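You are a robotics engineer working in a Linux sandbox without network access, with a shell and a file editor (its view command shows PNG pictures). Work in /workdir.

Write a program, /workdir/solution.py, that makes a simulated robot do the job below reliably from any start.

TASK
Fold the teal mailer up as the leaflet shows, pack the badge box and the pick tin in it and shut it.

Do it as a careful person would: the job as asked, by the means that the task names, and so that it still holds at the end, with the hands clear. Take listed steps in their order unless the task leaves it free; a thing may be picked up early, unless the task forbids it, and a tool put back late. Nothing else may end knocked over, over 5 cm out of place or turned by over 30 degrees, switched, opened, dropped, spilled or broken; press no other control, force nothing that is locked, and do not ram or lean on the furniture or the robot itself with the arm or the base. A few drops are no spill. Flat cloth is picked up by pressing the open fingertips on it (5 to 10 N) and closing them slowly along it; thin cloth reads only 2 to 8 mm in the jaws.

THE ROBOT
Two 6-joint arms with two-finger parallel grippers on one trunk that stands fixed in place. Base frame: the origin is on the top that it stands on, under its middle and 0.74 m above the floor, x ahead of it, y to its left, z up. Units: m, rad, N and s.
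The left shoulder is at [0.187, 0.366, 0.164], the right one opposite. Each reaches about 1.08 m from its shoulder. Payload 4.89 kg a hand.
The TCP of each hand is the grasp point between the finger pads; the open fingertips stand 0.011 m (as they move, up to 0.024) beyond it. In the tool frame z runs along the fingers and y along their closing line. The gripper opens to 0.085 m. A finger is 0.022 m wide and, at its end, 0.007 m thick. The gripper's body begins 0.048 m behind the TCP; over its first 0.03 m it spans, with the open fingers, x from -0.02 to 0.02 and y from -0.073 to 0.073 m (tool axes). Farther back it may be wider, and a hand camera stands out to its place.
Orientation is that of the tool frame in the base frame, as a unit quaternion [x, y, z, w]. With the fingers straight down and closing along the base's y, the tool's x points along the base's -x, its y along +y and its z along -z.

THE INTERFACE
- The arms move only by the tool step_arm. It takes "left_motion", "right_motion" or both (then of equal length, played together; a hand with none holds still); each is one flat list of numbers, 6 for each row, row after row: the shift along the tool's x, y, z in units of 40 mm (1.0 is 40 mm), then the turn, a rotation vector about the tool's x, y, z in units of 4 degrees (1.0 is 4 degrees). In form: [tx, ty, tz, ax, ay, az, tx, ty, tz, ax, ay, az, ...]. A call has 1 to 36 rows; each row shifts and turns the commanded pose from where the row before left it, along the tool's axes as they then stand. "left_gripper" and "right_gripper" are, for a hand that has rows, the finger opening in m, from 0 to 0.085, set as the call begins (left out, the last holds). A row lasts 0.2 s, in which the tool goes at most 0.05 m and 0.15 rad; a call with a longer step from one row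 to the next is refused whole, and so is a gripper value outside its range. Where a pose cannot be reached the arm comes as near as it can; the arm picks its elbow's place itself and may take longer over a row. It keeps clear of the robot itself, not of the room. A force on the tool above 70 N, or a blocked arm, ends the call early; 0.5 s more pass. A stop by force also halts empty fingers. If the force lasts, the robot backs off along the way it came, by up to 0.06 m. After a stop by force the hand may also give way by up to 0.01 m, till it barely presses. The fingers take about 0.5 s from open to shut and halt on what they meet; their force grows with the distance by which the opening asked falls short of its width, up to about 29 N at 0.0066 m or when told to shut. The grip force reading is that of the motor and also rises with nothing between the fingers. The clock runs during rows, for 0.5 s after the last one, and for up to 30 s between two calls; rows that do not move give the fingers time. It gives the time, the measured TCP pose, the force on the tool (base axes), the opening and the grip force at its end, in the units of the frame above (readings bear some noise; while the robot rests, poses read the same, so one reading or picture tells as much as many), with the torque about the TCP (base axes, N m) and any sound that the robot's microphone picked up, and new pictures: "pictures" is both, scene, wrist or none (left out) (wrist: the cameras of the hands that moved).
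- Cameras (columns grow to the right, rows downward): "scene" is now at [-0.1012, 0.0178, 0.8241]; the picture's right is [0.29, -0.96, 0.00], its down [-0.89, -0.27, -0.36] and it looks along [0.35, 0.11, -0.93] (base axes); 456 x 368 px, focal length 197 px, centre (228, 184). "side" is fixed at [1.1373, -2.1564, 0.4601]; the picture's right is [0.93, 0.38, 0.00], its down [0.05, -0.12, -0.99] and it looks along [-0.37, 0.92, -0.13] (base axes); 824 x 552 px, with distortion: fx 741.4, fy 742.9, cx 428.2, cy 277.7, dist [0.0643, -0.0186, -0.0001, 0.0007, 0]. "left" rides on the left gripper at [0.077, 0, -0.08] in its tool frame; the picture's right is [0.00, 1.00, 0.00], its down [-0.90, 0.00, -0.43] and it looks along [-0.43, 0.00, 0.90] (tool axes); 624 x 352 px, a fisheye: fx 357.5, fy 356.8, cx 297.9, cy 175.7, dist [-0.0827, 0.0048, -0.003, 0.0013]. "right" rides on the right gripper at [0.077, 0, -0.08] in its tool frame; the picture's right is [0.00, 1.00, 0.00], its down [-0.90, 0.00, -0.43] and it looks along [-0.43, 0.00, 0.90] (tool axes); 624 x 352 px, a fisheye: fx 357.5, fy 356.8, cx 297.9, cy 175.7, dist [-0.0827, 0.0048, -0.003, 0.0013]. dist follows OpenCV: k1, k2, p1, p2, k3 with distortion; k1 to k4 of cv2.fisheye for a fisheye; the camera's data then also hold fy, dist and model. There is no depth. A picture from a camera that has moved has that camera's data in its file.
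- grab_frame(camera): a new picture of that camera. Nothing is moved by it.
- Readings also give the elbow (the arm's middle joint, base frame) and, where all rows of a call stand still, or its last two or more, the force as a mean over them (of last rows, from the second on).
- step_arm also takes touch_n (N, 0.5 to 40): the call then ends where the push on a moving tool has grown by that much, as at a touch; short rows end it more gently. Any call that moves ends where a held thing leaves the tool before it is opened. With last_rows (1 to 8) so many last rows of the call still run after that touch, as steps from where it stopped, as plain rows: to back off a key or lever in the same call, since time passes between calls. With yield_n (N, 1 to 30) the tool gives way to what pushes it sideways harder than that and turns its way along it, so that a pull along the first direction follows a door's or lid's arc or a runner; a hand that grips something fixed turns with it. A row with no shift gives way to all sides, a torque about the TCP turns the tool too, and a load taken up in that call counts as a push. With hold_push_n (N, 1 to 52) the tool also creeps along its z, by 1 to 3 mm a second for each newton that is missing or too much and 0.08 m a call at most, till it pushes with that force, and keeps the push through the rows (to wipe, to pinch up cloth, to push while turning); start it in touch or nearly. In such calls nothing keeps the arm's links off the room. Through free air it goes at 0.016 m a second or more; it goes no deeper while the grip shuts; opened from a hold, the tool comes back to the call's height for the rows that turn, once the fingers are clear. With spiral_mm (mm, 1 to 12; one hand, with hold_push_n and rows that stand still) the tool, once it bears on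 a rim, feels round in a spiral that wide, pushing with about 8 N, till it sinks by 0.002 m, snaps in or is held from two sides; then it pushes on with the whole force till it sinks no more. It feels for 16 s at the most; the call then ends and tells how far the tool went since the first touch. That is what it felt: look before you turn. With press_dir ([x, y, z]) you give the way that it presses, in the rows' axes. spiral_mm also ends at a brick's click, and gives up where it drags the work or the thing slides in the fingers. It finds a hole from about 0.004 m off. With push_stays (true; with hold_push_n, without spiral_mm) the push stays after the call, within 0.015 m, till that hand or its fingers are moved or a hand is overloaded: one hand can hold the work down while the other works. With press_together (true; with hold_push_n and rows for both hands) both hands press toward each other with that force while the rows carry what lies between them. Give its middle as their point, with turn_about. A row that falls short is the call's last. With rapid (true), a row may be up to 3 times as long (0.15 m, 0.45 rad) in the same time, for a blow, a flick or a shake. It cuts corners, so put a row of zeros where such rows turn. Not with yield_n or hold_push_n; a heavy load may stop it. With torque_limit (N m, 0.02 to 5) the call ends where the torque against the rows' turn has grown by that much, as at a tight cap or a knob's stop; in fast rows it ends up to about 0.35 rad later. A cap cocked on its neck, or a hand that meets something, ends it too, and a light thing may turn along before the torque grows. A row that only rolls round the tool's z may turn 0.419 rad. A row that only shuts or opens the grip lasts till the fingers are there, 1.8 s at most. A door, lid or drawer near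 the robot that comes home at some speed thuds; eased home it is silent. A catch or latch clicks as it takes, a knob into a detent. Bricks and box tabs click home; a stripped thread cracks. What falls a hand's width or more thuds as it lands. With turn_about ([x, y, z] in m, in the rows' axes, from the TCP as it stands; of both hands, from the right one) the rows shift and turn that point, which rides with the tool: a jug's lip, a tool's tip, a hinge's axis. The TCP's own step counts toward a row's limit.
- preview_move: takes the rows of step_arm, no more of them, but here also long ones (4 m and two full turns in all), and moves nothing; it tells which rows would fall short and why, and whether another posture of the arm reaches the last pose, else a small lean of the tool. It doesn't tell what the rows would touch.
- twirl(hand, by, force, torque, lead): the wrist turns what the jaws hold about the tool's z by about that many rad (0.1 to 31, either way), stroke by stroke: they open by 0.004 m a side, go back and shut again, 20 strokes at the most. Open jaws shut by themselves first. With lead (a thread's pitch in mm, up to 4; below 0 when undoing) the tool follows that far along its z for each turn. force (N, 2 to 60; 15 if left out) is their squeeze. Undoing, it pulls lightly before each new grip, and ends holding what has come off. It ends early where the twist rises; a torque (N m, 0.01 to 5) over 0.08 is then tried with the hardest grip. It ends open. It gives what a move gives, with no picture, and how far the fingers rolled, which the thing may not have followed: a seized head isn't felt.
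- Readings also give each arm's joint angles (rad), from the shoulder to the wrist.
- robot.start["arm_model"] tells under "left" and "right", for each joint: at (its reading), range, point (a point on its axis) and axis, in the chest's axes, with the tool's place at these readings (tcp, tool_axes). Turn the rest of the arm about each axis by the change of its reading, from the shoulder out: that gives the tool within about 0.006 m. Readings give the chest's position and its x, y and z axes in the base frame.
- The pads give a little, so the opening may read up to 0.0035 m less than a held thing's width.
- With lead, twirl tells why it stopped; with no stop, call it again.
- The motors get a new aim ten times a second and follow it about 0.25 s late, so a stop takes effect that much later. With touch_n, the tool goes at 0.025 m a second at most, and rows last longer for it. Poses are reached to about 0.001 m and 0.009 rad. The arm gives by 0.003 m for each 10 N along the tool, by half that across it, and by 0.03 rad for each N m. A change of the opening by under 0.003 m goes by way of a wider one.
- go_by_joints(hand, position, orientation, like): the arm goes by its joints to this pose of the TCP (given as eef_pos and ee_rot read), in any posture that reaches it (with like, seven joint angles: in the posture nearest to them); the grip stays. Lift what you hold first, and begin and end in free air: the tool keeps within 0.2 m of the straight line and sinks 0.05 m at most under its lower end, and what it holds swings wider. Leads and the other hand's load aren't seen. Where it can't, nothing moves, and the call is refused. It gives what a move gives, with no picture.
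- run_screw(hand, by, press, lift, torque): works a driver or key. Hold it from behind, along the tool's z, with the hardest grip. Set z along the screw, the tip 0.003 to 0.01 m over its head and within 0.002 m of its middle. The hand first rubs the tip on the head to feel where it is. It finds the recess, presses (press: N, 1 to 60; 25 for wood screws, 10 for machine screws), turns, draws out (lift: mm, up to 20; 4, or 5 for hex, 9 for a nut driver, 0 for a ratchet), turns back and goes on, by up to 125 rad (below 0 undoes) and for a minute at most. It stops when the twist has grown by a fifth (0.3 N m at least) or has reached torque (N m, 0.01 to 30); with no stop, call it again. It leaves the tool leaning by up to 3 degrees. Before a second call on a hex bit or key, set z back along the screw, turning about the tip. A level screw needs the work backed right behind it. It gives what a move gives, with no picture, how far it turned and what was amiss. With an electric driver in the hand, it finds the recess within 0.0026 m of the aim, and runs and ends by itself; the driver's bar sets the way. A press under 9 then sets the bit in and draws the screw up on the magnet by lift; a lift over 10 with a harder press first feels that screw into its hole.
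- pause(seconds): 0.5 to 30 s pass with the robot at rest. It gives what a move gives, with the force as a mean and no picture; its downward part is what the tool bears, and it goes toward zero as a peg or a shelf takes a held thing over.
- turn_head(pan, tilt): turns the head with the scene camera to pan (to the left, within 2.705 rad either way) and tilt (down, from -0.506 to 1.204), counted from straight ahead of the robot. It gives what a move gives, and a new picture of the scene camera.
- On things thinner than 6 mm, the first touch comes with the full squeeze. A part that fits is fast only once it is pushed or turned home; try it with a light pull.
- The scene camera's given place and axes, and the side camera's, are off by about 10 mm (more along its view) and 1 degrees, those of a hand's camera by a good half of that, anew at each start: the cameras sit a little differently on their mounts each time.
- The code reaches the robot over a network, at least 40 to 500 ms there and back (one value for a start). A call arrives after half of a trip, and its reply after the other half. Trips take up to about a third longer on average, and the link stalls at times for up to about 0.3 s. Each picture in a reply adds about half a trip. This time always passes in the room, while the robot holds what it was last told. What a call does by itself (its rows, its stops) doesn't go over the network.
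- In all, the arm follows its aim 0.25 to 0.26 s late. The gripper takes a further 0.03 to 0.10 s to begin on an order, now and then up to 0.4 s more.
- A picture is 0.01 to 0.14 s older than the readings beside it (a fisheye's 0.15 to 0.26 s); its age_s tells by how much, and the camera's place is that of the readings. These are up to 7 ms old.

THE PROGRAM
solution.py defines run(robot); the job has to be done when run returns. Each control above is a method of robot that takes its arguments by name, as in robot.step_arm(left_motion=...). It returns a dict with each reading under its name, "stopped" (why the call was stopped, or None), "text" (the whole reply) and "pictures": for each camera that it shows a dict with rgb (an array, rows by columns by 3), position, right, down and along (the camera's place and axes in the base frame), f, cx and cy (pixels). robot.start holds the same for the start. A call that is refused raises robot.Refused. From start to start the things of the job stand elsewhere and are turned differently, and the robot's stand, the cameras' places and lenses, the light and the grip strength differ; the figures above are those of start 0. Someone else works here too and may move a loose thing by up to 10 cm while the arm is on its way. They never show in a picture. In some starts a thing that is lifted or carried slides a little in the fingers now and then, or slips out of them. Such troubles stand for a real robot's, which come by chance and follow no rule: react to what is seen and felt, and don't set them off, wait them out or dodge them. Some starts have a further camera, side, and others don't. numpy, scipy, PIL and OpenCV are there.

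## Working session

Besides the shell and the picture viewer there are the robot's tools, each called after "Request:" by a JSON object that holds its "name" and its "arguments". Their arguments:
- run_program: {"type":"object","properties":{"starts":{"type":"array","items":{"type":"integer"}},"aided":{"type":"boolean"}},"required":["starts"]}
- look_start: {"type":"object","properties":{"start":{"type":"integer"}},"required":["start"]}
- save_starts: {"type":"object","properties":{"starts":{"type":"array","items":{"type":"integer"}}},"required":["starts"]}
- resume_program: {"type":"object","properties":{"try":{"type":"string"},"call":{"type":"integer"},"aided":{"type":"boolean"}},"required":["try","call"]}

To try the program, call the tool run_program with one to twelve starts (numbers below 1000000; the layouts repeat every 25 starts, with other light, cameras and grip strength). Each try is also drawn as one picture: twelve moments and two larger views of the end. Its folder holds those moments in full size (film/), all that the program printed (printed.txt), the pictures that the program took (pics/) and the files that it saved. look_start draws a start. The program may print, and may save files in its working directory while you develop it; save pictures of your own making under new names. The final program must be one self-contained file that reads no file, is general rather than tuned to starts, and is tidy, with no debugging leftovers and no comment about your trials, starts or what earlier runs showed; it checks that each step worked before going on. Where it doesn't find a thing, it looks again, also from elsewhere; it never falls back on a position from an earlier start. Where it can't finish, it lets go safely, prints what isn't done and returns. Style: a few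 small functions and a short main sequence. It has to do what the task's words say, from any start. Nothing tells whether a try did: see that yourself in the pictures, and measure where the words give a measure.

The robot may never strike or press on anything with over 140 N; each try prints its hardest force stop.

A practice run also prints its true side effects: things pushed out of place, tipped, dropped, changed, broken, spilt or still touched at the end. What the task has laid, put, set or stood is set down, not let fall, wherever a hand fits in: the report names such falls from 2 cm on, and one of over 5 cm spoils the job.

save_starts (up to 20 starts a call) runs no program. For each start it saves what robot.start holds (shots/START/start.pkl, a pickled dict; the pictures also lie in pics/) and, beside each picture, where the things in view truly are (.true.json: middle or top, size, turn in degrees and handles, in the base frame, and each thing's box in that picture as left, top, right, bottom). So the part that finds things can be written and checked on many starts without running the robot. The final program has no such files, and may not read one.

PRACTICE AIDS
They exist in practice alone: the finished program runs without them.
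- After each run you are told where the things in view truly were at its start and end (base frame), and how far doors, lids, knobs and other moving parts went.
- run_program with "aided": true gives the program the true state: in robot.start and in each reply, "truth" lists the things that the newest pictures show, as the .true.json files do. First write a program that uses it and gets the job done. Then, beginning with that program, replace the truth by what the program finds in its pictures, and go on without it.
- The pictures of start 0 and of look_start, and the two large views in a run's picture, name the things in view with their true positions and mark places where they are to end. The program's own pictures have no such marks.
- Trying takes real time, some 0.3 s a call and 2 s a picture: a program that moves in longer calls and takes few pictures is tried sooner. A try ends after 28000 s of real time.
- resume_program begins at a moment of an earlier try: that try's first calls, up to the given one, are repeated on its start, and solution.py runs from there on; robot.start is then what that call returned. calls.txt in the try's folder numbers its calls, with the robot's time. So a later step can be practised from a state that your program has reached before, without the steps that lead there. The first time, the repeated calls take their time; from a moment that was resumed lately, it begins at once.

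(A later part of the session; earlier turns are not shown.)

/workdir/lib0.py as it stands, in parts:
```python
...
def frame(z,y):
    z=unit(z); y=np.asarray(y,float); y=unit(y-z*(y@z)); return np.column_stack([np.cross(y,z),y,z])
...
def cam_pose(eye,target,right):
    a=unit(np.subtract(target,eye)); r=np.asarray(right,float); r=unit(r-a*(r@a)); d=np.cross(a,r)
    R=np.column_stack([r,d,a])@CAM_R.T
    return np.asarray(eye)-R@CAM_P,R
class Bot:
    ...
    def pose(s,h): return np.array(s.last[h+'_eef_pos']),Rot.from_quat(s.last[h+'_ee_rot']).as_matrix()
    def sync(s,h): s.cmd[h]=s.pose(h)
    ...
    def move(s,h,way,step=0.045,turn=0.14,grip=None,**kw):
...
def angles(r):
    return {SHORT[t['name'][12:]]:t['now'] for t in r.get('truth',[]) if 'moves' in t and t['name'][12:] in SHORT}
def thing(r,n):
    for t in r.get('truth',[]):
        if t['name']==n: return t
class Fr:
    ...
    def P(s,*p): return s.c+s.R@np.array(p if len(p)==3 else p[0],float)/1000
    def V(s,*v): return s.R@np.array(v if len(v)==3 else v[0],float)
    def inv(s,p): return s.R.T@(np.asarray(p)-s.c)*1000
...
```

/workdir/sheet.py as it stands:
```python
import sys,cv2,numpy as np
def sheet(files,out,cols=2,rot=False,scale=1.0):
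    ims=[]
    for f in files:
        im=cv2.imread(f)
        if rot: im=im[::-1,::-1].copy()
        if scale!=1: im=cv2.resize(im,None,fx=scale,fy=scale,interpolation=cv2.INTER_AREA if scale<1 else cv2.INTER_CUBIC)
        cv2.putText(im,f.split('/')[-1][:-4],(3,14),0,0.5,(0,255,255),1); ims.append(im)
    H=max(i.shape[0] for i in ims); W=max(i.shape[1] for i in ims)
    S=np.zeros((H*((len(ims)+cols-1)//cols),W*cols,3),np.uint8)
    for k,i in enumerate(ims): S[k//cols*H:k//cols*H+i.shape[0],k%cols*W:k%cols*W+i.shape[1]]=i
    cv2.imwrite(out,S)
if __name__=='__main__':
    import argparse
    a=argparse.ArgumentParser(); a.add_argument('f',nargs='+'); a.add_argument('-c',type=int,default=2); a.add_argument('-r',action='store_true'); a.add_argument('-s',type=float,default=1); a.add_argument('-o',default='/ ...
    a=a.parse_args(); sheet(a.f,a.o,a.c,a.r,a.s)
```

```bash
cd /workdir; cat >> lib0.py <<'EOF'
def reach(g): return 0.011+np.sqrt(0.0575**2-(0.037-(0.085-g)/2)**2)-0.044
def show(b,M,tag,h='right',r=None):
    r=r or b.last; p,R=b.pose(h); m=thing(r,'teal mailer')
    print(tag,h[0],np.round(M.inv(p+R[:,2]*reach(b.last[h+'_finger_gap'])),1),'F',np.round(M.R.T@b.last[h+'_force'],1),' '.join(f'{k}={v:g}' for k,v in angles(r).items() if abs(v)>0.4),m and (np.round(M.inv(m['centre']),0),m['yaw'],m['tilt']))
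EOF
cat > solution.py <<'EOF'
exec(open('/workdir/lib0.py').read())
def run(robot):
    b=Bot(robot); M=Fr([0.3005,0.0012],112.4)
    G={'left':0.06,'right':0.0}
    def tip(h,p,R,**kw): return b.move(h,[(M.P(q)-R[:,2]*reach(G[h]),R) for q in p],grip=G[h],**kw)
    t=np.radians(20)
    RL=frame(M.V(-np.sin(t),0,-np.cos(t)),M.V(0,1,0))
    if RL[:,0]@M.V(1,0,0)<0: RL=frame(RL[:,2],-RL[:,1])
    tip('left',[(55,0,100),(55,0,20)],RL)
    tip('left',[(55,0,12)]*3+[(55,0,0)]*4,RL,step=0.003); show(b,M,'hold','left'); print(b.last['left_joint angles'])
    RR=frame(M.V(0,0,-1),M.V(0,1,0))
    if RR[:,0]@M.V(-1,0,0)<0: RR=frame(M.V(0,0,-1),M.V(0,-1,0))
    x=-30
    tip('right',[(x,-124,100),(x,-124,15)],RR); show(b,M,'above')
    tip('right',[(x,-124,-0.6)]*3,RR,step=0.003); show(b,M,'touch',r=robot.grab_frame(camera='right'))
    tip('right',[(x,-116.5,-0.6)]*3,RR,step=0.002); show(b,M,'edge')
    d=[float(v) for v in RR.T@M.V(0,1,0)]
    for z in [-0.6,2,4,6,9,12,15,20]:
        b.sync('right')
        q=M.inv(b.cmd['right'][0]+RR[:,2]*reach(0))
        tip('right',[(x,q[1],z)]*3,RR,step=0.002,hold_push_n=6,press_dir=d,push_stays=True)
        show(b,M,f'z{z}')
    print(b.last['text'][-400:])
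    robot.grab_frame(camera='right')
EOF
```

```text
(no output)
```

Request:
{"name": "run_program", "arguments": {"starts": [4], "aided": true}}

```text
start 4: the program ran to its end; ended at 26 s after 15 calls; force stops 0; side effects: mailer is still touched; picture: runs/008_start4/film.png
truly, at the start (base frame, m): teal mailer middle [0.301, 0.001, 0.002], turned 112.0 degrees; badge box middle [0.221, -0.269, 0.009], turned -117.0 degrees; teal mailer inside top [0.297, 0.0, 0.003], turned 112.0 degrees; pick tin middle [0.378, 0.355, 0.008], turned -39.0 degrees; teal mailer left inner wall middle [0.369, -0.163, 0.002], turned to 0.0 degrees (shut 90.0, open 0.0); teal mailer left front ear middle [0.415, -0.063, 0.002], turned to -0.0 degrees (shut 90.0, open 0.0); teal mailer left wall top middle [0.357, -0.133, 0.002], turned to 0.0 degrees (shut 90.0, open 0.0); teal mailer left outer wall middle [0.344, -0.103, 0.002], turned to -0.0 degrees (shut 90.0, open 0.0); teal mailer left back ear middle [0.266, -0.124, 0.002], turned to 0.0 degrees (shut 90.0, open 0.0); teal mailer front wall middle [0.377, 0.033, 0.002], turned to 0.0 degrees (shut 90.0, open 0.0)
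truly, at the end (base frame, m): teal mailer middle [0.3, 0.001, 0.002], turned 112.0 degrees; badge box middle [0.221, -0.269, 0.009], turned -117.0 degrees; teal mailer inside top [0.296, 0.0, 0.003], turned 112.0 degrees; pick tin middle [0.378, 0.355, 0.008], turned -39.0 degrees; teal mailer front wall middle [0.376, 0.032, 0.002], turned to 0.3 degrees (shut 90.0, open 0.0); teal mailer right outer wall middle [0.258, 0.106, 0.002], turned to 0.0 degrees (shut 90.0, open 0.0); teal mailer left front ear middle [0.413, -0.064, 0.002], turned to -0.0 degrees (shut 90.0, open 0.0); teal mailer right wall top middle [0.246, 0.137, 0.002], turned to -0.0 degrees (shut 90.0, open 0.0); teal mailer right front ear middle [0.336, 0.127, 0.002], turned to 0.0 degrees (shut 90.0, open 0.0); teal mailer right back ear middle [0.187, 0.067, 0.002], turned to 0.0 degrees (shut 90.0, open 0.0); teal mailer back wall middle [0.224, -0.029, 0.002], turned to 0.0 degrees (shut 90.0, open 0.0); teal mailer right inner wall middle [0.233, 0.166, 0.002], turned to -0.0 degrees (shut 90.0, open 0.0); teal mailer left outer wall middle [0.342, -0.104, 0.002], turned to 0.0 degrees (shut 90.0, open 0.0); teal mailer left wall top middle [0.354, -0.134, 0.002], turned to 0.0 degrees (shut 90.0, open 0.0); teal mailer right lid wing middle [0.114, 0.027, 0.002], turned to 0.0 degrees (shut 90.0, open 0.0); teal mailer lid middle [0.149, -0.059, 0.002], turned to -0.0 degrees (shut 90.0, open 0.0)
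truly, parts that move: teal mailer left inner wall turns from 90 (shut) to 0 (open) degrees: 0 at the start, 0 to 0 on the way, 0 at the end; teal mailer left front ear turns from 90 (shut) to 0 (open) degrees: -0 at the start, -0 to -0 on the way, -0 at the end; teal mailer left wall top turns from 90 (shut) to 0 (open) degrees: 0 at the start, 0 to 0 on the way, 0 at the end; teal mailer left outer wall turns from 90 (shut) to 0 (open) degrees: -0 at the start, -0 to -0 on the way, 0 at the end; teal mailer left back ear turns from 90 (shut) to 0 (open) degrees: 0 at the start, 0 to 0 on the way, -0 at the end; teal mailer front wall turns from 90 (shut) to 0 (open) degrees: 0 at the start, 0 to 6 on the way, 0.3 at the end; teal mailer right outer wall turns from 90 (shut) to 0 (open) degrees: -0 at the start, -0 to -0 on the way, 0 at the end; teal mailer right wall top turns from 90 (shut) to 0 (open) degrees: 0 at the start, 0 to 0 on the way, -0 at the end
hold l [54.5 -0.4  6.1] F [-1.4  0.1 13.2]  (array([-0., -0.,  2.]), 112.0, 0)
[0.592, 0.159, 0.0, 2.59, 3.046, 1.381, -0.559]
above r [ -26.7 -125.6   14.7] F [ 0.9 -0.4  1.3]  (array([-0., -0.,  2.]), 112.0, 0)
touch r [ -29.8 -125.2   -0.1] F [0.2 0.1 0.3]  (array([-0., -0.,  2.]), 112.0, 0)
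edge r [ -29.8 -117.9   -0.3] F [-0.6 -3.   2. ]  (array([-0., -0.,  2.]), 112.0, 0)
z-0.6 r [ -29.9 -117.5   -0.3] F [-0.8 -5.   0.8]  (array([-0., -0.,  2.]), 112.0, 0)
z2 r [ -30.7 -116.3    1.6] F [-2.2 -4.6  0.2] F=2 (array([0., 1., 2.]), 112.0, 0)
z4 r [ -30.2 -116.1    3.5] F [-2.8 -3.9 -0.7] F=3.6 (array([0., 1., 2.]), 112.0, 0)
z6 r [ -29.5 -115.6    6.8] F [-2.4 -4.5 -0.5] F=6 (array([0., 1., 2.]), 112.0, 0)
z9 r [ -28.8 -111.3    8.9] F [ 0.8  0.4 -0.1]  (array([0., 1., 2.]), 112.0, 0)
z12 r [ -30.4 -103.1   11.5] F [-0.1  0.7 -0.7]  (array([0., 1., 2.]), 112.0, 0)
z15 r [-29.9 -95.6  15.2] F [-0.4 -0.3 -0.1]  (array([0., 1., 2.]), 112.0, 0)
z20 r [-30.6 -86.3  20.2] F [ 0.2 -0.6 -0.3]  (array([0., 1., 2.]), 112.0, 0)
 6
right_torque: [0.04, 0.01, 0.03]
right_finger_gap: 0.0
right_gripper_force: 26.4
right_joint angles: [0.656, 0.349, 0.0, 2.009, 2.361, 1.569, -1.304]
right_elbow: [0.1705, -0.3273, 0.5632]
right joints allow a turn about the tool's z of: [4.363, -1.745]
chest position: [-0.0001, 0.0002, 0.1641]
chest axes: [[1.0, 0.0, 0.0001], [0.0, 1.0, 0.0], [-0.0001, 0.0, 1.0]]
head pan, tilt: [0.274, 1.201]
```

```bash
cd /workdir; cat > solution.py <<'EOF'
exec(open('/workdir/lib0.py').read())
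def run(robot):
    b=Bot(robot); M=Fr([0.3005,0.0012],112.4)
    G={'left':0.06,'right':0.0}
    def tip(h,p,R,off=np.zeros(3),**kw): return b.move(h,[(M.P(q)-R[:,2]*reach(G[h])-R@off,R) for q in p],grip=G[h],**kw)
    robot.grab_frame(camera='right')
    x=-30
    for lean,pre,da,amax in [(0,0.8,3,12),(0,0.8,6,18),(10,0.8,3,12),(10,0.8,6,18),(20,0.8,6,18),(20,1.5,6,24),(10,0.8,10,30)]:
        t=np.radians(lean)
        R=frame(M.V(0,-np.sin(t),-np.cos(t)),M.V(0,1,0))
        if R[:,0]@M.V(-1,0,0)<0: R=frame(R[:,2],-R[:,1])
        off=np.array([0,0.007*np.sign(R[:,1]@M.V(0,1,0)),0])
        tip('right',[(x,-125,30),(x,-120,5),(x,-117,-0.5),(x,-117,-0.5)],R,off,step=0.01)
        y=-112-3*np.tan(t)
        while True:
            tip('right',[(x,y,-0.5)]*2,R,off,step=0.002)
            f=-(M.R.T@b.last['right_force'])[1]
            if f>3.2 or y>-106: break
            y+=0.6
        y+=pre-0.5
        tip('right',[(x,y,-0.5)]*2,R,off,step=0.002); show(b,M,f'--- {lean} {pre} {da} y={y:.1f}')
        tip('right',[(x,y+58.5*(1-np.cos(A))+ (3*np.sin(A) if lean else 0),-0.5+58.5*np.sin(A)) for A in np.radians(np.arange(da,amax+.1,da))],R,off); show(b,M,f'lift {amax}')
        for k in range(2): b.last=robot.pause(seconds=0.5); show(b,M,'  wait')
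        tip('right',[(x,-125,58.5*np.sin(np.radians(amax)))],R,off); show(b,M,'  off')
        if angles(b.last).get('F',0)>2: break
EOF
```

```text
(no output)
```

Request:
{"name": "resume_program", "arguments": {"try": "runs/008_start4", "call": 3, "aided": true}}

```text
start 4: the program ran to its end; ended at 143 s after 119 calls; force stops 0; side effects: mailer is still touched; picture: runs/009_start4/film.png
truly, at the start (base frame, m): teal mailer middle [0.301, 0.001, 0.002], turned 112.0 degrees; badge box middle [0.221, -0.269, 0.009], turned -117.0 degrees; teal mailer inside top [0.297, 0.0, 0.003], turned 112.0 degrees; pick tin middle [0.378, 0.355, 0.008], turned -39.0 degrees; teal mailer left inner wall middle [0.369, -0.163, 0.002], turned to 0.0 degrees (shut 90.0, open 0.0); teal mailer left front ear middle [0.415, -0.063, 0.002], turned to -0.0 degrees (shut 90.0, open 0.0); teal mailer left wall top middle [0.357, -0.133, 0.002], turned to 0.0 degrees (shut 90.0, open 0.0); teal mailer left outer wall middle [0.344, -0.103, 0.002], turned to -0.0 degrees (shut 90.0, open 0.0); teal mailer left back ear middle [0.266, -0.124, 0.002], turned to 0.0 degrees (shut 90.0, open 0.0); teal mailer front wall middle [0.377, 0.033, 0.002], turned to 0.0 degrees (shut 90.0, open 0.0)
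truly, at the end (base frame, m): teal mailer middle [0.3, 0.001, 0.002], turned 112.0 degrees; badge box middle [0.221, -0.269, 0.009], turned -117.0 degrees; teal mailer inside top [0.297, 0.0, 0.003], turned 112.0 degrees; pick tin middle [0.378, 0.355, 0.008], turned -39.0 degrees; teal mailer right outer wall middle [0.258, 0.106, 0.002], turned to 0.0 degrees (shut 90.0, open 0.0); teal mailer front wall middle [0.376, 0.032, 0.002], turned to 0.0 degrees (shut 90.0, open 0.0); teal mailer right wall top middle [0.246, 0.137, 0.002], turned to -0.0 degrees (shut 90.0, open 0.0); teal mailer right front ear middle [0.336, 0.127, 0.002], turned to 0.0 degrees (shut 90.0, open 0.0); teal mailer right back ear middle [0.187, 0.067, 0.002], turned to 0.0 degrees (shut 90.0, open 0.0); teal mailer left front ear middle [0.414, -0.064, 0.002], turned to -0.0 degrees (shut 90.0, open 0.0); teal mailer back wall middle [0.224, -0.029, 0.002], turned to 0.0 degrees (shut 90.0, open 0.0); teal mailer right inner wall middle [0.234, 0.167, 0.002], turned to -0.0 degrees (shut 90.0, open 0.0); teal mailer left outer wall middle [0.343, -0.103, 0.002], turned to -0.0 degrees (shut 90.0, open 0.0); teal mailer right lid wing middle [0.114, 0.027, 0.002], turned to 0.0 degrees (shut 90.0, open 0.0); teal mailer lid middle [0.15, -0.059, 0.002], turned to -0.0 degrees (shut 90.0, open 0.0); teal mailer left wall top middle [0.355, -0.134, 0.002], turned to -0.0 degrees (shut 90.0, open 0.0)
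truly, parts that move: teal mailer left inner wall turns from 90 (shut) to 0 (open) degrees: 0 at the start, 0 to 0 on the way, 0 at the end; teal mailer left front ear turns from 90 (shut) to 0 (open) degrees: -0 at the start, -0 to -0 on the way, -0 at the end; teal mailer left wall top turns from 90 (shut) to 0 (open) degrees: 0 at the start, 0 to 0 on the way, -0 at the end; teal mailer left outer wall turns from 90 (shut) to 0 (open) degrees: -0 at the start, -0 to -0 on the way, -0 at the end; teal mailer left back ear turns from 90 (shut) to 0 (open) degrees: 0 at the start, 0 to 0 on the way, -0 at the end; teal mailer front wall turns from 90 (shut) to 0 (open) degrees: 0 at the start, 0 to 0 on the way, 0 at the end; teal mailer right outer wall turns from 90 (shut) to 0 (open) degrees: -0 at the start, -0 to -0 on the way, 0 at the end; teal mailer right wall top turns from 90 (shut) to 0 (open) degrees: 0 at the start, 0 to 0 on the way, -0 at the end
lift 18 r [ -33.5 -108.1   18.3] F [-1.3 -0.1  0.4]  (array([0., 1., 2.]), 112.0, 0)
  wait r [ -33.5 -108.1   18.1] F [0.6 0.2 0.1]  (array([0., 1., 2.]), 112.0, 0)
  wait r [ -33.5 -108.1   18.1] F [-0.   0.8  0.2]  (array([0., 1., 2.]), 112.0, 0)
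  off r [ -34.2 -130.4   18.6] F [ 0.3 -0.1 -0.2]  (array([0., 1., 2.]), 112.0, 0)
--- 10 0.8 3 y=-105.6 r [ -33.6 -111.4    3. ] F [-0.7 -0.7  2.1]  (array([0., 1., 2.]), 112.0, 0)
lift 12 r [ -33.3 -109.3   13.7] F [-0.7  0.1 -0.1]  (array([0., 1., 2.]), 112.0, 0)
  wait r [ -33.3 -109.4   13.9] F [-0.  -0.1  1.8]  (array([0., 1., 2.]), 112.0, 0)
  wait r [ -33.3 -109.4   13.9] F [ 0.2  0.4 -0.3]  (array([0., 1., 2.]), 112.0, 0)
  off r [ -33.1 -131.1   14. ] F [-0.3 -0.1 -0.3]  (array([0., 1., 2.]), 112.0, 0)
--- 10 0.8 6 y=-105.6 r [ -33.6 -111.1    3.1] F [-1.7 -1.5  2.3]  (array([0., 1., 2.]), 112.0, 0)
lift 18 r [ -33.3 -106.9   19.2] F [0.2 0.6 0.3]  (array([0., 1., 2.]), 112.0, 0)
  wait r [ -33.3 -107.1   19.3] F [ 0.5 -0.3 -0.9]  (array([0., 1., 2.]), 112.0, 0)
  wait r [ -33.4 -107.    19.3] F [-0.   0.7  0.1]  (array([0., 1., 2.]), 112.0, 0)
  off r [ -35.4 -130.6   20.2] F [-0.4 -0.3 -0.6]  (array([0., 1., 2.]), 112.0, 0)
--- 20 0.8 6 y=-105.6 r [ -33.4 -111.2    3.8] F [ 1.  -1.9  4.8]  (array([0., 1., 2.]), 112.0, 0)
lift 18 r [ -33.1 -105.4   20.6] F [-0.3  0.1 -0.2]  (array([0., 1., 2.]), 112.0, 0)
  wait r [ -33.1 -105.5   20.6] F [ 0.4  0.2 -0.1]  (array([0., 1., 2.]), 112.0, 0)
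  wait r [ -33.1 -105.5   20.6] F [0.5 1.1 0.4]  (array([0., 1., 2.]), 112.0, 0)
  off r [ -33.4 -129.3   20.8] F [ 1.   0.2 -0.1]  (array([0., 1., 2.]), 112.0, 0)
--- 20 1.5 6 y=-104.9 r [ -33.2 -110.6    3.8] F [-1.1 -3.   5.6]  (array([0., 1., 2.]), 112.0, 0)
lift 24 r [ -32.9 -102.1   26.5] F [0.4 0.2 0.2]  (array([0., 1., 2.]), 112.0, 0)
  wait r [ -32.9 -102.2   26.4] F [-0.6  0.   0.3]  (array([0., 1., 2.]), 112.0, 0)
  wait r [ -32.9 -102.2   26.4] F [ 0.2 -0.1  0.1]  (array([0., 1., 2.]), 112.0, 0)
  off r [ -33.4 -128.2   27.2] F [ 0.1  0.1 -1.3]  (array([0., 1., 2.]), 112.0, 0)
--- 10 0.8 10 y=-107.4 r [ -33.1 -112.4    2.9] F [ 0.1 -2.9  4.5]  (array([0., 1., 2.]), 112.0, 0)
lift 30 r [ -34.6 -101.9   29.5] F [-0.1 -0.3  0.6]  (array([0., 1., 2.]), 112.0, 0)
  wait r [ -34.7 -102.    29.3] F [-0.7  0.4 -0.3]  (array([0., 1., 2.]), 112.0, 0)
  wait r [ -34.7 -102.    29.4] F [-1.2 -0.8  0.3]  (array([0., 1., 2.]), 112.0, 0)
  off r [ -34.  -128.6   30.4] F [-0.3  0.7  0. ]  (array([0., 1., 2.]), 112.0, 0)
```

```bash
cd /workdir; head -8 runs/009_start4/printed.txt; cat > solution.py <<'EOF'
exec(open('/workdir/lib0.py').read())
def run(robot):
    b=Bot(robot); M=Fr([0.3005,0.0012],112.4)
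    G={'left':0.06,'right':0.0}
    def tip(h,p,R,off=np.zeros(3),**kw): return b.move(h,[(M.P(q)-R[:,2]*reach(G[h])-R@off,R) for q in p],grip=G[h],**kw)
    robot.grab_frame(camera='right')
    x=-30
    for lean,pre,da,amax in [(0,0.8,3,12),(0,0.8,6,18),(-8,0.8,6,18),(10,0.8,6,18)]:
        t=np.radians(lean)
        R=frame(M.V(0,-np.sin(t),-np.cos(t)),M.V(0,1,0))
        if R[:,0]@M.V(-1,0,0)<0: R=frame(R[:,2],-R[:,1])
        off=np.array([0,0.007*np.sign(R[:,1]@M.V(0,1,0)),0])
        z0=-0.6+(14*np.sin(-t) if lean<0 else 0)
        tip('right',[(x,-125,30),(x,-120,8)]+[(x,-120,z0)]*3,R,off,step=0.01); show(b,M,'down')
        y=-113
        tip('right',[(x,y,z0)]*2,R,off,step=0.003)
        while True:
            tip('right',[(x,y,z0)]*2,R,off,step=0.002); show(b,M,f'   y={y:.1f}')
            f=-(M.R.T@b.last['right_force'])[1]
            if f>3.2 or y>-108: break
            y+=0.7
        y+=pre-0.5
        tip('right',[(x,y,z0)]*2,R,off,step=0.002); show(b,M,f'--- {lean} {pre} {da} y={y:.1f}')
        tip('right',[(x,y+58.5*(1-np.cos(A))+ (3*np.sin(A) if lean>0 else 0),z0+58.5*np.sin(A)) for A in np.radians(np.arange(da,amax+.1,da))],R,off); show(b,M,f'lift {amax}')
        for k in range(1): b.last=robot.pause(seconds=0.5); show(b,M,'  wait')
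        tip('right',[(x,-125,58.5*np.sin(np.radians(amax)))],R,off); show(b,M,'  off')
        if angles(b.last).get('F',0)>2: break
EOF
```

```text
--- 0 0.8 3 y=-109.3 r [ -33.7 -117.3    0.1] F [ 0.1 -3.8  2.6]  (array([-0., -0.,  2.]), 112.0, 0)
lift 12 r [ -33.  -113.6   11.8] F [ 0.1 -0.   0.7]  (array([0., 1., 2.]), 112.0, 0)
  wait r [ -33.  -113.9   11.9] F [-0.3  0.7 -0.3]  (array([0., 1., 2.]), 112.0, 0)
  wait r [ -33.  -113.9   11.9] F [-0.4  0.2  0.9]  (array([0., 1., 2.]), 112.0, 0)
  off r [ -33.4 -131.5   12.4] F [ 1.3 -0.2 -0.4]  (array([0., 1., 2.]), 112.0, 0)
--- 0 0.8 6 y=-105.1 r [ -33.2 -113.     2.3] F [ 0.2 -2.6  4.8]  (array([0., 1., 2.]), 112.0, 0)
lift 18 r [ -33.5 -108.1   18.3] F [-1.3 -0.1  0.4]  (array([0., 1., 2.]), 112.0, 0)
  wait r [ -33.5 -108.1   18.1] F [0.6 0.2 0.1]  (array([0., 1., 2.]), 112.0, 0)
```

Request:
{"name": "resume_program", "arguments": {"try": "runs/008_start4", "call": 3, "aided": true}}

```text
start 4: the program ran to its end; ended at 71 s after 53 calls; force stops 0; side effects: mailer is still touched; picture: runs/010_start4/film.png
truly, at the start (base frame, m): teal mailer middle [0.301, 0.001, 0.002], turned 112.0 degrees; badge box middle [0.221, -0.269, 0.009], turned -117.0 degrees; teal mailer inside top [0.297, 0.0, 0.003], turned 112.0 degrees; pick tin middle [0.378, 0.355, 0.008], turned -39.0 degrees; teal mailer left inner wall middle [0.369, -0.163, 0.002], turned to 0.0 degrees (shut 90.0, open 0.0); teal mailer left front ear middle [0.415, -0.063, 0.002], turned to -0.0 degrees (shut 90.0, open 0.0); teal mailer left wall top middle [0.357, -0.133, 0.002], turned to 0.0 degrees (shut 90.0, open 0.0); teal mailer left outer wall middle [0.344, -0.103, 0.002], turned to -0.0 degrees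 (shut 90.0, open 0.0); teal mailer left back ear middle [0.266, -0.124, 0.002], turned to 0.0 degrees (shut 90.0, open 0.0); teal mailer front wall middle [0.377, 0.033, 0.002], turned to 0.0 degrees (shut 90.0, open 0.0)
truly, at the end (base frame, m): teal mailer middle [0.3, 0.001, 0.002], turned 112.0 degrees; badge box middle [0.221, -0.269, 0.009], turned -117.0 degrees; teal mailer inside top [0.296, -0.001, 0.003], turned 112.0 degrees; pick tin middle [0.378, 0.355, 0.008], turned -39.0 degrees; teal mailer right outer wall middle [0.258, 0.106, 0.002], turned to 0.0 degrees (shut 90.0, open 0.0); teal mailer front wall middle [0.376, 0.031, 0.002], turned to 0.0 degrees (shut 90.0, open 0.0); teal mailer right wall top middle [0.246, 0.137, 0.002], turned to -0.0 degrees (shut 90.0, open 0.0); teal mailer right front ear middle [0.337, 0.126, 0.002], turned to 0.0 degrees (shut 90.0, open 0.0); teal mailer right back ear middle [0.187, 0.067, 0.002], turned to 0.0 degrees (shut 90.0, open 0.0); teal mailer left front ear middle [0.413, -0.065, 0.002], turned to -0.0 degrees (shut 90.0, open 0.0); teal mailer back wall middle [0.223, -0.029, 0.002], turned to 0.0 degrees (shut 90.0, open 0.0); teal mailer right inner wall middle [0.234, 0.167, 0.002], turned to -0.0 degrees (shut 90.0, open 0.0); teal mailer left outer wall middle [0.341, -0.104, 0.002], turned to 0.0 degrees (shut 90.0, open 0.0); teal mailer right lid wing middle [0.114, 0.028, 0.002], turned to 0.0 degrees (shut 90.0, open 0.0); teal mailer lid middle [0.149, -0.059, 0.002], turned to -0.0 degrees (shut 90.0, open 0.0); teal mailer left wall top middle [0.354, -0.135, 0.002], turned to -0.0 degrees (shut 90.0, open 0.0)
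truly, parts that move: teal mailer left inner wall turns from 90 (shut) to 0 (open) degrees: 0 at the start, 0 to 0 on the way, 0 at the end; teal mailer left front ear turns from 90 (shut) to 0 (open) degrees: -0 at the start, -0 to -0 on the way, -0 at the end; teal mailer left wall top turns from 90 (shut) to 0 (open) degrees: 0 at the start, 0 to 0 on the way, -0 at the end; teal mailer left outer wall turns from 90 (shut) to 0 (open) degrees: -0 at the start, -0 to -0 on the way, 0 at the end; teal mailer left back ear turns from 90 (shut) to 0 (open) degrees: 0 at the start, 0 to 0 on the way, -0 at the end; teal mailer front wall turns from 90 (shut) to 0 (open) degrees: 0 at the start, 0 to 1.3 on the way, 0 at the end; teal mailer right outer wall turns from 90 (shut) to 0 (open) degrees: -0 at the start, -0 to -0 on the way, 0 at the end; teal mailer right wall top turns from 90 (shut) to 0 (open) degrees: 0 at the start, 0 to 0 on the way, -0 at the end
8 -4.9 -0.5] F=1.3 (array([0., 1., 2.]), 112.0, 0)
lift 18 r [ -32.9 -111.    18.8] F [-0.3  0.5  0.4]  (array([0., 1., 2.]), 112.0, 0)
  wait r [ -33.  -111.4   18.5] F [ 0.2 -0.1  0.6]  (array([0., 1., 2.]), 112.0, 0)
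  off r [ -33.8 -131.8   18.1] F [-0.1  0.7  1. ]  (array([0., 1., 2.]), 112.0, 0)
down r [ -33.9 -127.5    1.1] F [-0.3  0.1 -0.3]  (array([0., 1., 2.]), 112.0, 0)
   y=-113.0 r [ -34.3 -120.1    1.2] F [ 0.5  0.9 -0.4]  (array([0., 1., 2.]), 112.0, 0)
   y=-112.3 r [ -34.2 -118.6    1.3] F [-0.5 -0.5  0. ]  (array([0., 1., 2.]), 112.0, 0)
   y=-111.6 r [ -33.8 -117.7    1.3] F [1.2 0.7 0.6]  (array([0., 1., 2.]), 112.0, 0)
   y=-110.9 r [ -33.9 -116.8    1.4] F [0.5 0.2 0.5]  (array([0., 1., 2.]), 112.0, 0)
   y=-110.2 r [ -34.  -116.     1.4] F [ 0.2  0.4 -0.2]  (array([0., 1., 2.]), 112.0, 0)
   y=-109.5 r [ -33.7 -115.5    1.7] F [-0.7 -0.   0.7]  (array([0., 1., 2.]), 112.0, 0)
   y=-108.8 r [ -33.7 -115.     1.8] F [-1.3 -2.3  3.8]  (array([0., 1., 2.]), 112.0, 0)
   y=-108.1 r [ -33.6 -115.     1.8] F [-0.3 -1.4  2.6]  (array([0., 1., 2.]), 112.0, 0)
   y=-107.4 r [ -32.8 -113.8    2.2] F [ 1.5 -0.2  3.2]  (array([0., 1., 2.]), 112.0, 0)
--- -8 0.8 6 y=-107.1 r [ -34.  -113.3    2.1] F [0.  0.  0.7]  (array([0., 1., 2.]), 112.0, 0)
lift 18 r [ -33.7 -110.2   19.9] F [ 0.1 -0.8 -0.2]  (array([0., 1., 2.]), 112.0, 0)
  wait r [ -33.9 -110.2   19.6] F [-0.1  0.2 -0.3]  (array([0., 1., 2.]), 112.0, 0)
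  off r [ -34.6 -131.2   17.8] F [ 0.1 -0.   0.5]  (array([0., 1., 2.]), 112.0, 0)
down r [ -32.9 -126.5    0.6] F [ 0.7  0.6 -0.8]  (array([0., 1., 2.]), 112.0, 0)
   y=-113.0 r [ -33.3 -118.9    0.5] F [-0.5 -0.2  0.1]  (array([0., 1., 2.]), 112.0, 0)
   y=-112.3 r [ -33.3 -118.9    0.5] F [ 0.4 -0.1 -0.1]  (array([0., 1., 2.]), 112.0, 0)
   y=-111.6 r [ -32.2 -118.2    0.7] F [-0.4 -0.9  0. ]  (array([0., 1., 2.]), 112.0, 0)
   y=-110.9 r [ -33.1 -117.1    0.6] F [-0.  -1.2 -0.5]  (array([0., 1., 2.]), 112.0, 0)
   y=-110.2 r [ -33.  -117.     0.6] F [ 0.3 -0.1  1.7]  (array([0., 1., 2.]), 112.0, 0)
   y=-109.5 r [ -33.  -116.8    0.9] F [-1.2 -3.3 -0.5]  (array([0., 1., 2.]), 112.0, 0)
--- 10 0.8 6 y=-109.2 r [ -33.5 -116.8    1.4] F [ 1.3 -3.1  0.3] F=0.5 (array([0., 1., 2.]), 112.0, 0)
lift 18 r [ -33.2 -111.9   19.2] F [-0.4 -0.  -0.5]  (array([0., 1., 2.]), 112.0, 0)
  wait r [ -33.3 -112.1   19.1] F [-0.7  0.1 -0.9]  (array([0., 1., 2.]), 112.0, 0)
  off r [ -32.9 -131.7   19.1] F [ 0.6 -0.6  0.2]  (array([0., 1., 2.]), 112.0, 0)
```

```bash
cd /workdir; head -22 runs/010_start4/printed.txt; cat > solution.py <<'EOF'
exec(open('/workdir/lib0.py').read())
import pickle
def run(robot):
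    b=Bot(robot); S=[]
    D=frame([0,0,-1],[0,1,0])
    R=frame([0,0,-1],[1,0,0])
    if R[1,0]>0: R=frame([0,0,-1],[-1,0,0])
    P=np.array([0.45,-0.03,0.2])
    b.move('right',[(P,R)]); 
    for g,d,dz in [(0.085,0.26,0.05),(0.04,0.26,0.05),(0.0,0.26,0.05),(0.0,0.17,-0.01),(0.03,0.17,-0.01)]:
        b.move('right',[(P,R)]*3,grip=g)
        t=P+[0,0,dz]
        p,Q=cam_pose(t+[0,d,0],t,[1,0,0])
        if Q[2,2]>0: p,Q=cam_pose(t+[0,d,0],t,[-1,0,0])
        try:
            b.move('left',[(p,Q)]*3); b.last=robot.pause(seconds=0.5)
            S.append((robot.grab_frame(camera='left'),b.last)); print(b.last['left_eef_pos'],p)
        except robot.Refused as e: print(e)
    R2=frame([0,0,-1],[0,1,0]); b.move('left',[(p+[0,0.15,0],Q)]*3)
    b.move('right',[(P,R2)]*3,grip=0.0); b.last=robot.pause(seconds=0.5);S.append((robot.grab_frame(camera='left'),b.last))
    pickle.dump(S,open('shots.pkl','wb'))
EOF
```

```text
down r [ -33.2 -127.1    0.6] F [-0.5 -0.5 -0.1]  (array([-0., -0.,  2.]), 112.0, 0)
   y=-113.0 r [ -33.1 -120.     0.2] F [0.1 0.4 0.6]  (array([-0., -0.,  2.]), 112.0, 0)
   y=-112.3 r [ -33.3 -119.1    0.5] F [-0.5  0.   0.9]  (array([-0., -0.,  2.]), 112.0, 0)
   y=-111.6 r [ -33.1 -118.2   -0.3] F [-0.6  0.   0.8]  (array([-0., -0.,  2.]), 112.0, 0)
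   y=-110.9 r [ -33.1 -117.9   -0.1] F [ 0.4 -2.2  0.7]  (array([-0., -0.,  2.]), 112.0, 0)
   y=-110.2 r [ -33.1 -118.    -0.3] F [-0.8 -2.5  1.8]  (array([-0., -0.,  2.]), 112.0, 0)
   y=-109.5 r [ -33.1 -117.3    0.2] F [-1.3 -4.9  0.6] F=0.5 (array([-0., -0.,  2.]), 112.0, 0)
--- 0 0.8 3 y=-109.2 r [ -33.1 -117.2    0.2] F [-1.2 -4.6  1.2] F=0.5 (array([-0., -0.,  2.]), 112.0, 0)
lift 12 r [ -34.4 -114.4   12.4] F [0.2 0.7 0.3]  (array([0., 1., 2.]), 112.0, 0)
  wait r [ -34.4 -114.5   12.3] F [-0.5 -0.2  0.4]  (array([0., 1., 2.]), 112.0, 0)
  off r [ -34.6 -133.    13.4] F [-0.3  0.1  0. ]  (array([0., 1., 2.]), 112.0, 0)
down r [ -34.4 -127.1   -0.2] F [0.9 0.3 0.3]  (array([-0., -0.,  2.]), 112.0, 0)
   y=-113.0 r [ -34.1 -119.7   -0.2] F [ 0.6 -0.7 -0.5]  (array([-0., -0.,  2.]), 112.0, 0)
   y=-112.3 r [ -33.2 -119.2   -0. ] F [-0.3  0.3  0. ]  (array([-0., -0.,  2.]), 112.0, 0)
   y=-111.6 r [ -33.1 -118.    -0.3] F [-0.   0.4  0.2]  (array([-0., -0.,  2.]), 112.0, 0)
   y=-110.9 r [ -33.2 -117.3   -0.2] F [-0.5 -0.3  0. ]  (array([-0., -0.,  2.]), 112.0, 0)
   y=-110.2 r [ -33.2 -117.3   -0.2] F [-0.7 -1.3  0.4]  (array([-0., -0.,  2.]), 112.0, 0)
   y=-109.5 r [ -33.1 -117.1   -0.1] F [-0.3 -3.1 -1.5]  (array([-0., -0.,  2.]), 112.0, 0)
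   y=-108.8 r [ -33.2 -116.7    0.5] F [-1.9 -3.6  0. ] F=0.8 (array([0., 1., 2.]), 112.0, 0)
--- 0 0.8 6 y=-108.5 r [ -33.3 -116.5    1. ] F [-0.8 -4.9 -0.5] F=1.3 (array([0., 1., 2.]), 112.0, 0)
lift 18 r [ -32.9 -111.    18.8] F [-0.3  0.5  0.4]  (array([0., 1., 2.]), 112.0, 0)
  wait r [ -33.  -111.4   18.5] F [ 0.2 -0.1  0.6]  (array([0., 1., 2.]), 112.0, 0)
```

Request:
{"name": "run_program", "arguments": {"starts": [4]}}

```text
start 4: the program ran to its end; ended at 32 s after 25 calls; force stops 0; side effects: none; picture: runs/011_start4/film.png
truly, at the start (base frame, m): teal mailer middle [0.301, 0.001, 0.002], turned 112.0 degrees; badge box middle [0.221, -0.269, 0.009], turned -117.0 degrees; teal mailer inside top [0.297, 0.0, 0.003], turned 112.0 degrees; pick tin middle [0.378, 0.355, 0.008], turned -39.0 degrees; teal mailer left inner wall middle [0.369, -0.163, 0.002], turned to 0.0 degrees (shut 90.0, open 0.0); teal mailer left front ear middle [0.415, -0.063, 0.002], turned to -0.0 degrees (shut 90.0, open 0.0); teal mailer left wall top middle [0.357, -0.133, 0.002], turned to 0.0 degrees (shut 90.0, open 0.0); teal mailer left outer wall middle [0.344, -0.103, 0.002], turned to -0.0 degrees (shut 90.0, open 0.0); teal mailer left back ear middle [0.266, -0.124, 0.002], turned to 0.0 degrees (shut 90.0, open 0.0); teal mailer front wall middle [0.377, 0.033, 0.002], turned to 0.0 degrees (shut 90.0, open 0.0)
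truly, at the end (base frame, m): teal mailer middle [0.301, 0.001, 0.002], turned 112.0 degrees; badge box middle [0.221, -0.269, 0.009], turned -117.0 degrees; teal mailer inside top [0.297, 0.0, 0.003], turned 112.0 degrees; pick tin middle [0.378, 0.355, 0.008], turned -39.0 degrees; teal mailer left front ear middle [0.415, -0.063, 0.002], turned to -0.0 degrees (shut 90.0, open 0.0); teal mailer front wall middle [0.377, 0.033, 0.002], turned to 0.0 degrees (shut 90.0, open 0.0); teal mailer left outer wall middle [0.344, -0.103, 0.002], turned to -0.0 degrees (shut 90.0, open 0.0); teal mailer left wall top middle [0.357, -0.133, 0.002], turned to 0.0 degrees (shut 90.0, open 0.0); teal mailer left inner wall middle [0.369, -0.163, 0.002], turned to 0.0 degrees (shut 90.0, open 0.0); teal mailer right front ear middle [0.336, 0.127, 0.002], turned to -0.0 degrees (shut 90.0, open 0.0); teal mailer left back ear middle [0.266, -0.124, 0.002], turned to 0.0 degrees (shut 90.0, open 0.0); teal mailer back wall middle [0.225, -0.03, 0.002], turned to -0.0 degrees (shut 90.0, open 0.0); teal mailer right outer wall middle [0.258, 0.106, 0.002], turned to -0.0 degrees (shut 90.0, open 0.0); teal mailer right wall top middle [0.245, 0.136, 0.002], turned to 0.0 degrees (shut 90.0, open 0.0); teal mailer right inner wall middle [0.233, 0.166, 0.002], turned to 0.0 degrees (shut 90.0, open 0.0); teal mailer right back ear middle [0.187, 0.066, 0.002], turned to 0.0 degrees (shut 90.0, open 0.0)
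truly, parts that move: teal mailer left inner wall turns from 90 (shut) to 0 (open) degrees: 0 at the start, 0 to 0 on the way, 0 at the end; teal mailer left front ear turns from 90 (shut) to 0 (open) degrees: -0 at the start, -0 to -0 on the way, -0 at the end; teal mailer left wall top turns from 90 (shut) to 0 (open) degrees: 0 at the start, 0 to 0 on the way, 0 at the end; teal mailer left outer wall turns from 90 (shut) to 0 (open) degrees: -0 at the start, -0 to -0 on the way, -0 at the end; teal mailer left back ear turns from 90 (shut) to 0 (open) degrees: 0 at the start, 0 to 0 on the way, 0 at the end; teal mailer front wall turns from 90 (shut) to 0 (open) degrees: 0 at the start, 0 to 0 on the way, 0 at the end; teal mailer right front ear turns from 90 (shut) to 0 (open) degrees: -0 at the start, -0 to -0 on the way, -0 at the end; teal mailer back wall turns from 90 (shut) to 0 (open) degrees: -0 at the start, -0 to -0 on the way, -0 at the end
[0.4505, 0.1247, 0.2853] [0.45   0.1246 0.285 ]
[0.4504, 0.1249, 0.2853] [0.45   0.1246 0.285 ]
[0.4504, 0.1249, 0.2853] [0.45   0.1246 0.285 ]
[0.4486, 0.0368, 0.226] [0.45   0.0346 0.225 ]
[0.4486, 0.0369, 0.2261] [0.45   0.0346 0.225 ]
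```

```bash
cd /workdir; python3 sheet.py -r $(ls runs/011_start4/pics/*left.png | tail -6)
```

```text
(no output)
```

View /workdir/tmp/s.png

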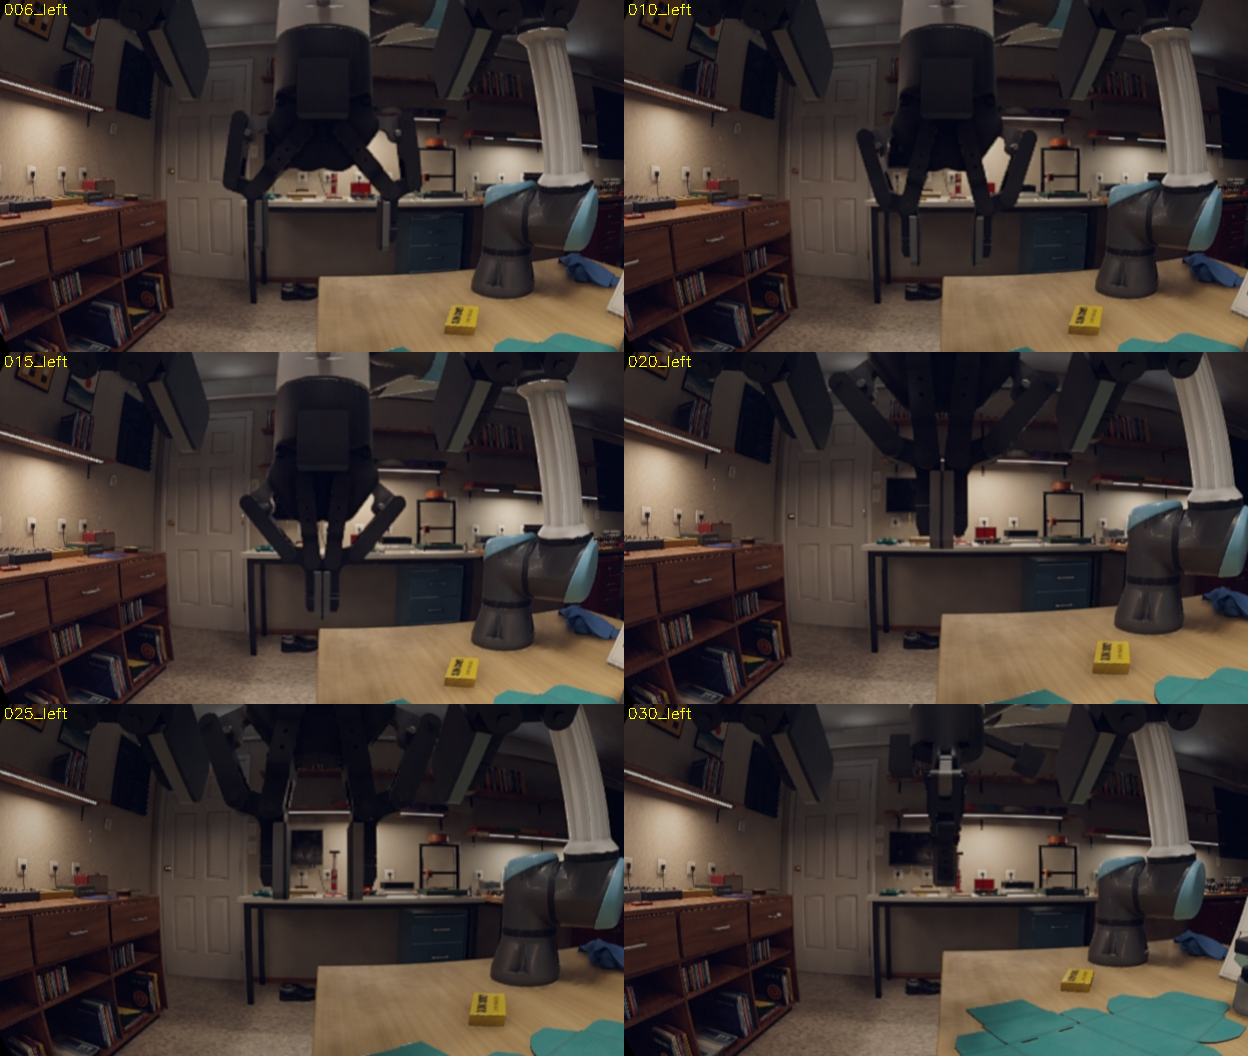

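```bash
cd /workdir; cat > solution.py <<'EOF'
exec(open('/workdir/lib0.py').read())
def run(robot):
    b=Bot(robot); M=Fr([0.3005,0.0012],112.4)
    G={'left':0.06,'right':0.0}
    def tip(h,p,R,off=np.zeros(3),**kw): return b.move(h,[(M.P(q)-R[:,2]*reach(G[h])-R@off,R) for q in p],grip=G[h],**kw)
    robot.grab_frame(camera='right')
    RL=b.pose('left')[1]
    tip('left',[(55,0,-4)]*3,RL); show(b,M,'hold','left')
    x=-30
    for inner,N,da,amax in [(1,8,2,10),(1,8,3,18),(0,8,2,10),(0,8,3,18)]:
        t=np.radians(-4 if inner else 0)
        G['right']=0.06 if inner else 0.0
        R=frame(M.V(0,-np.sin(t),-np.cos(t)),M.V(0,1,0))
        if R[:,0]@M.V(-1,0,0)<0: R=frame(R[:,2],-R[:,1])
        off=np.array([0,(-0.03 if inner else 0.007)*np.sign(R[:,1]@M.V(0,1,0)),0])
        z0=-0.8
        tip('right',[(x,-125,30),(x,-120,8)]+[(x,-120,z0)]*3,R,off,step=0.01); show(b,M,'down')
        y=-112
        tip('right',[(x,y,z0)]*2,R,off,step=0.003)
        while True:
            tip('right',[(x,y,z0)]*2,R,off,step=0.002); show(b,M,f'   y={y:.1f}')
            f=-(M.R.T@b.last['right_force'])[1]
            if f>N or y>-105: break
            y+=1.0
        for k in range(0,amax,2*da):
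            tip('right',[(x,y+58.5*(1-np.cos(A)),z0+58.5*np.sin(A)) for A in np.radians([k+da,k+2*da])],R,off); show(b,M,f'lift {k+2*da}')
        tip('right',[(x,-125,58.5*np.sin(np.radians(amax)))],R,off); show(b,M,'  off')
        if angles(b.last).get('F',0)>2: break
EOF
```

```text
(no output)
```

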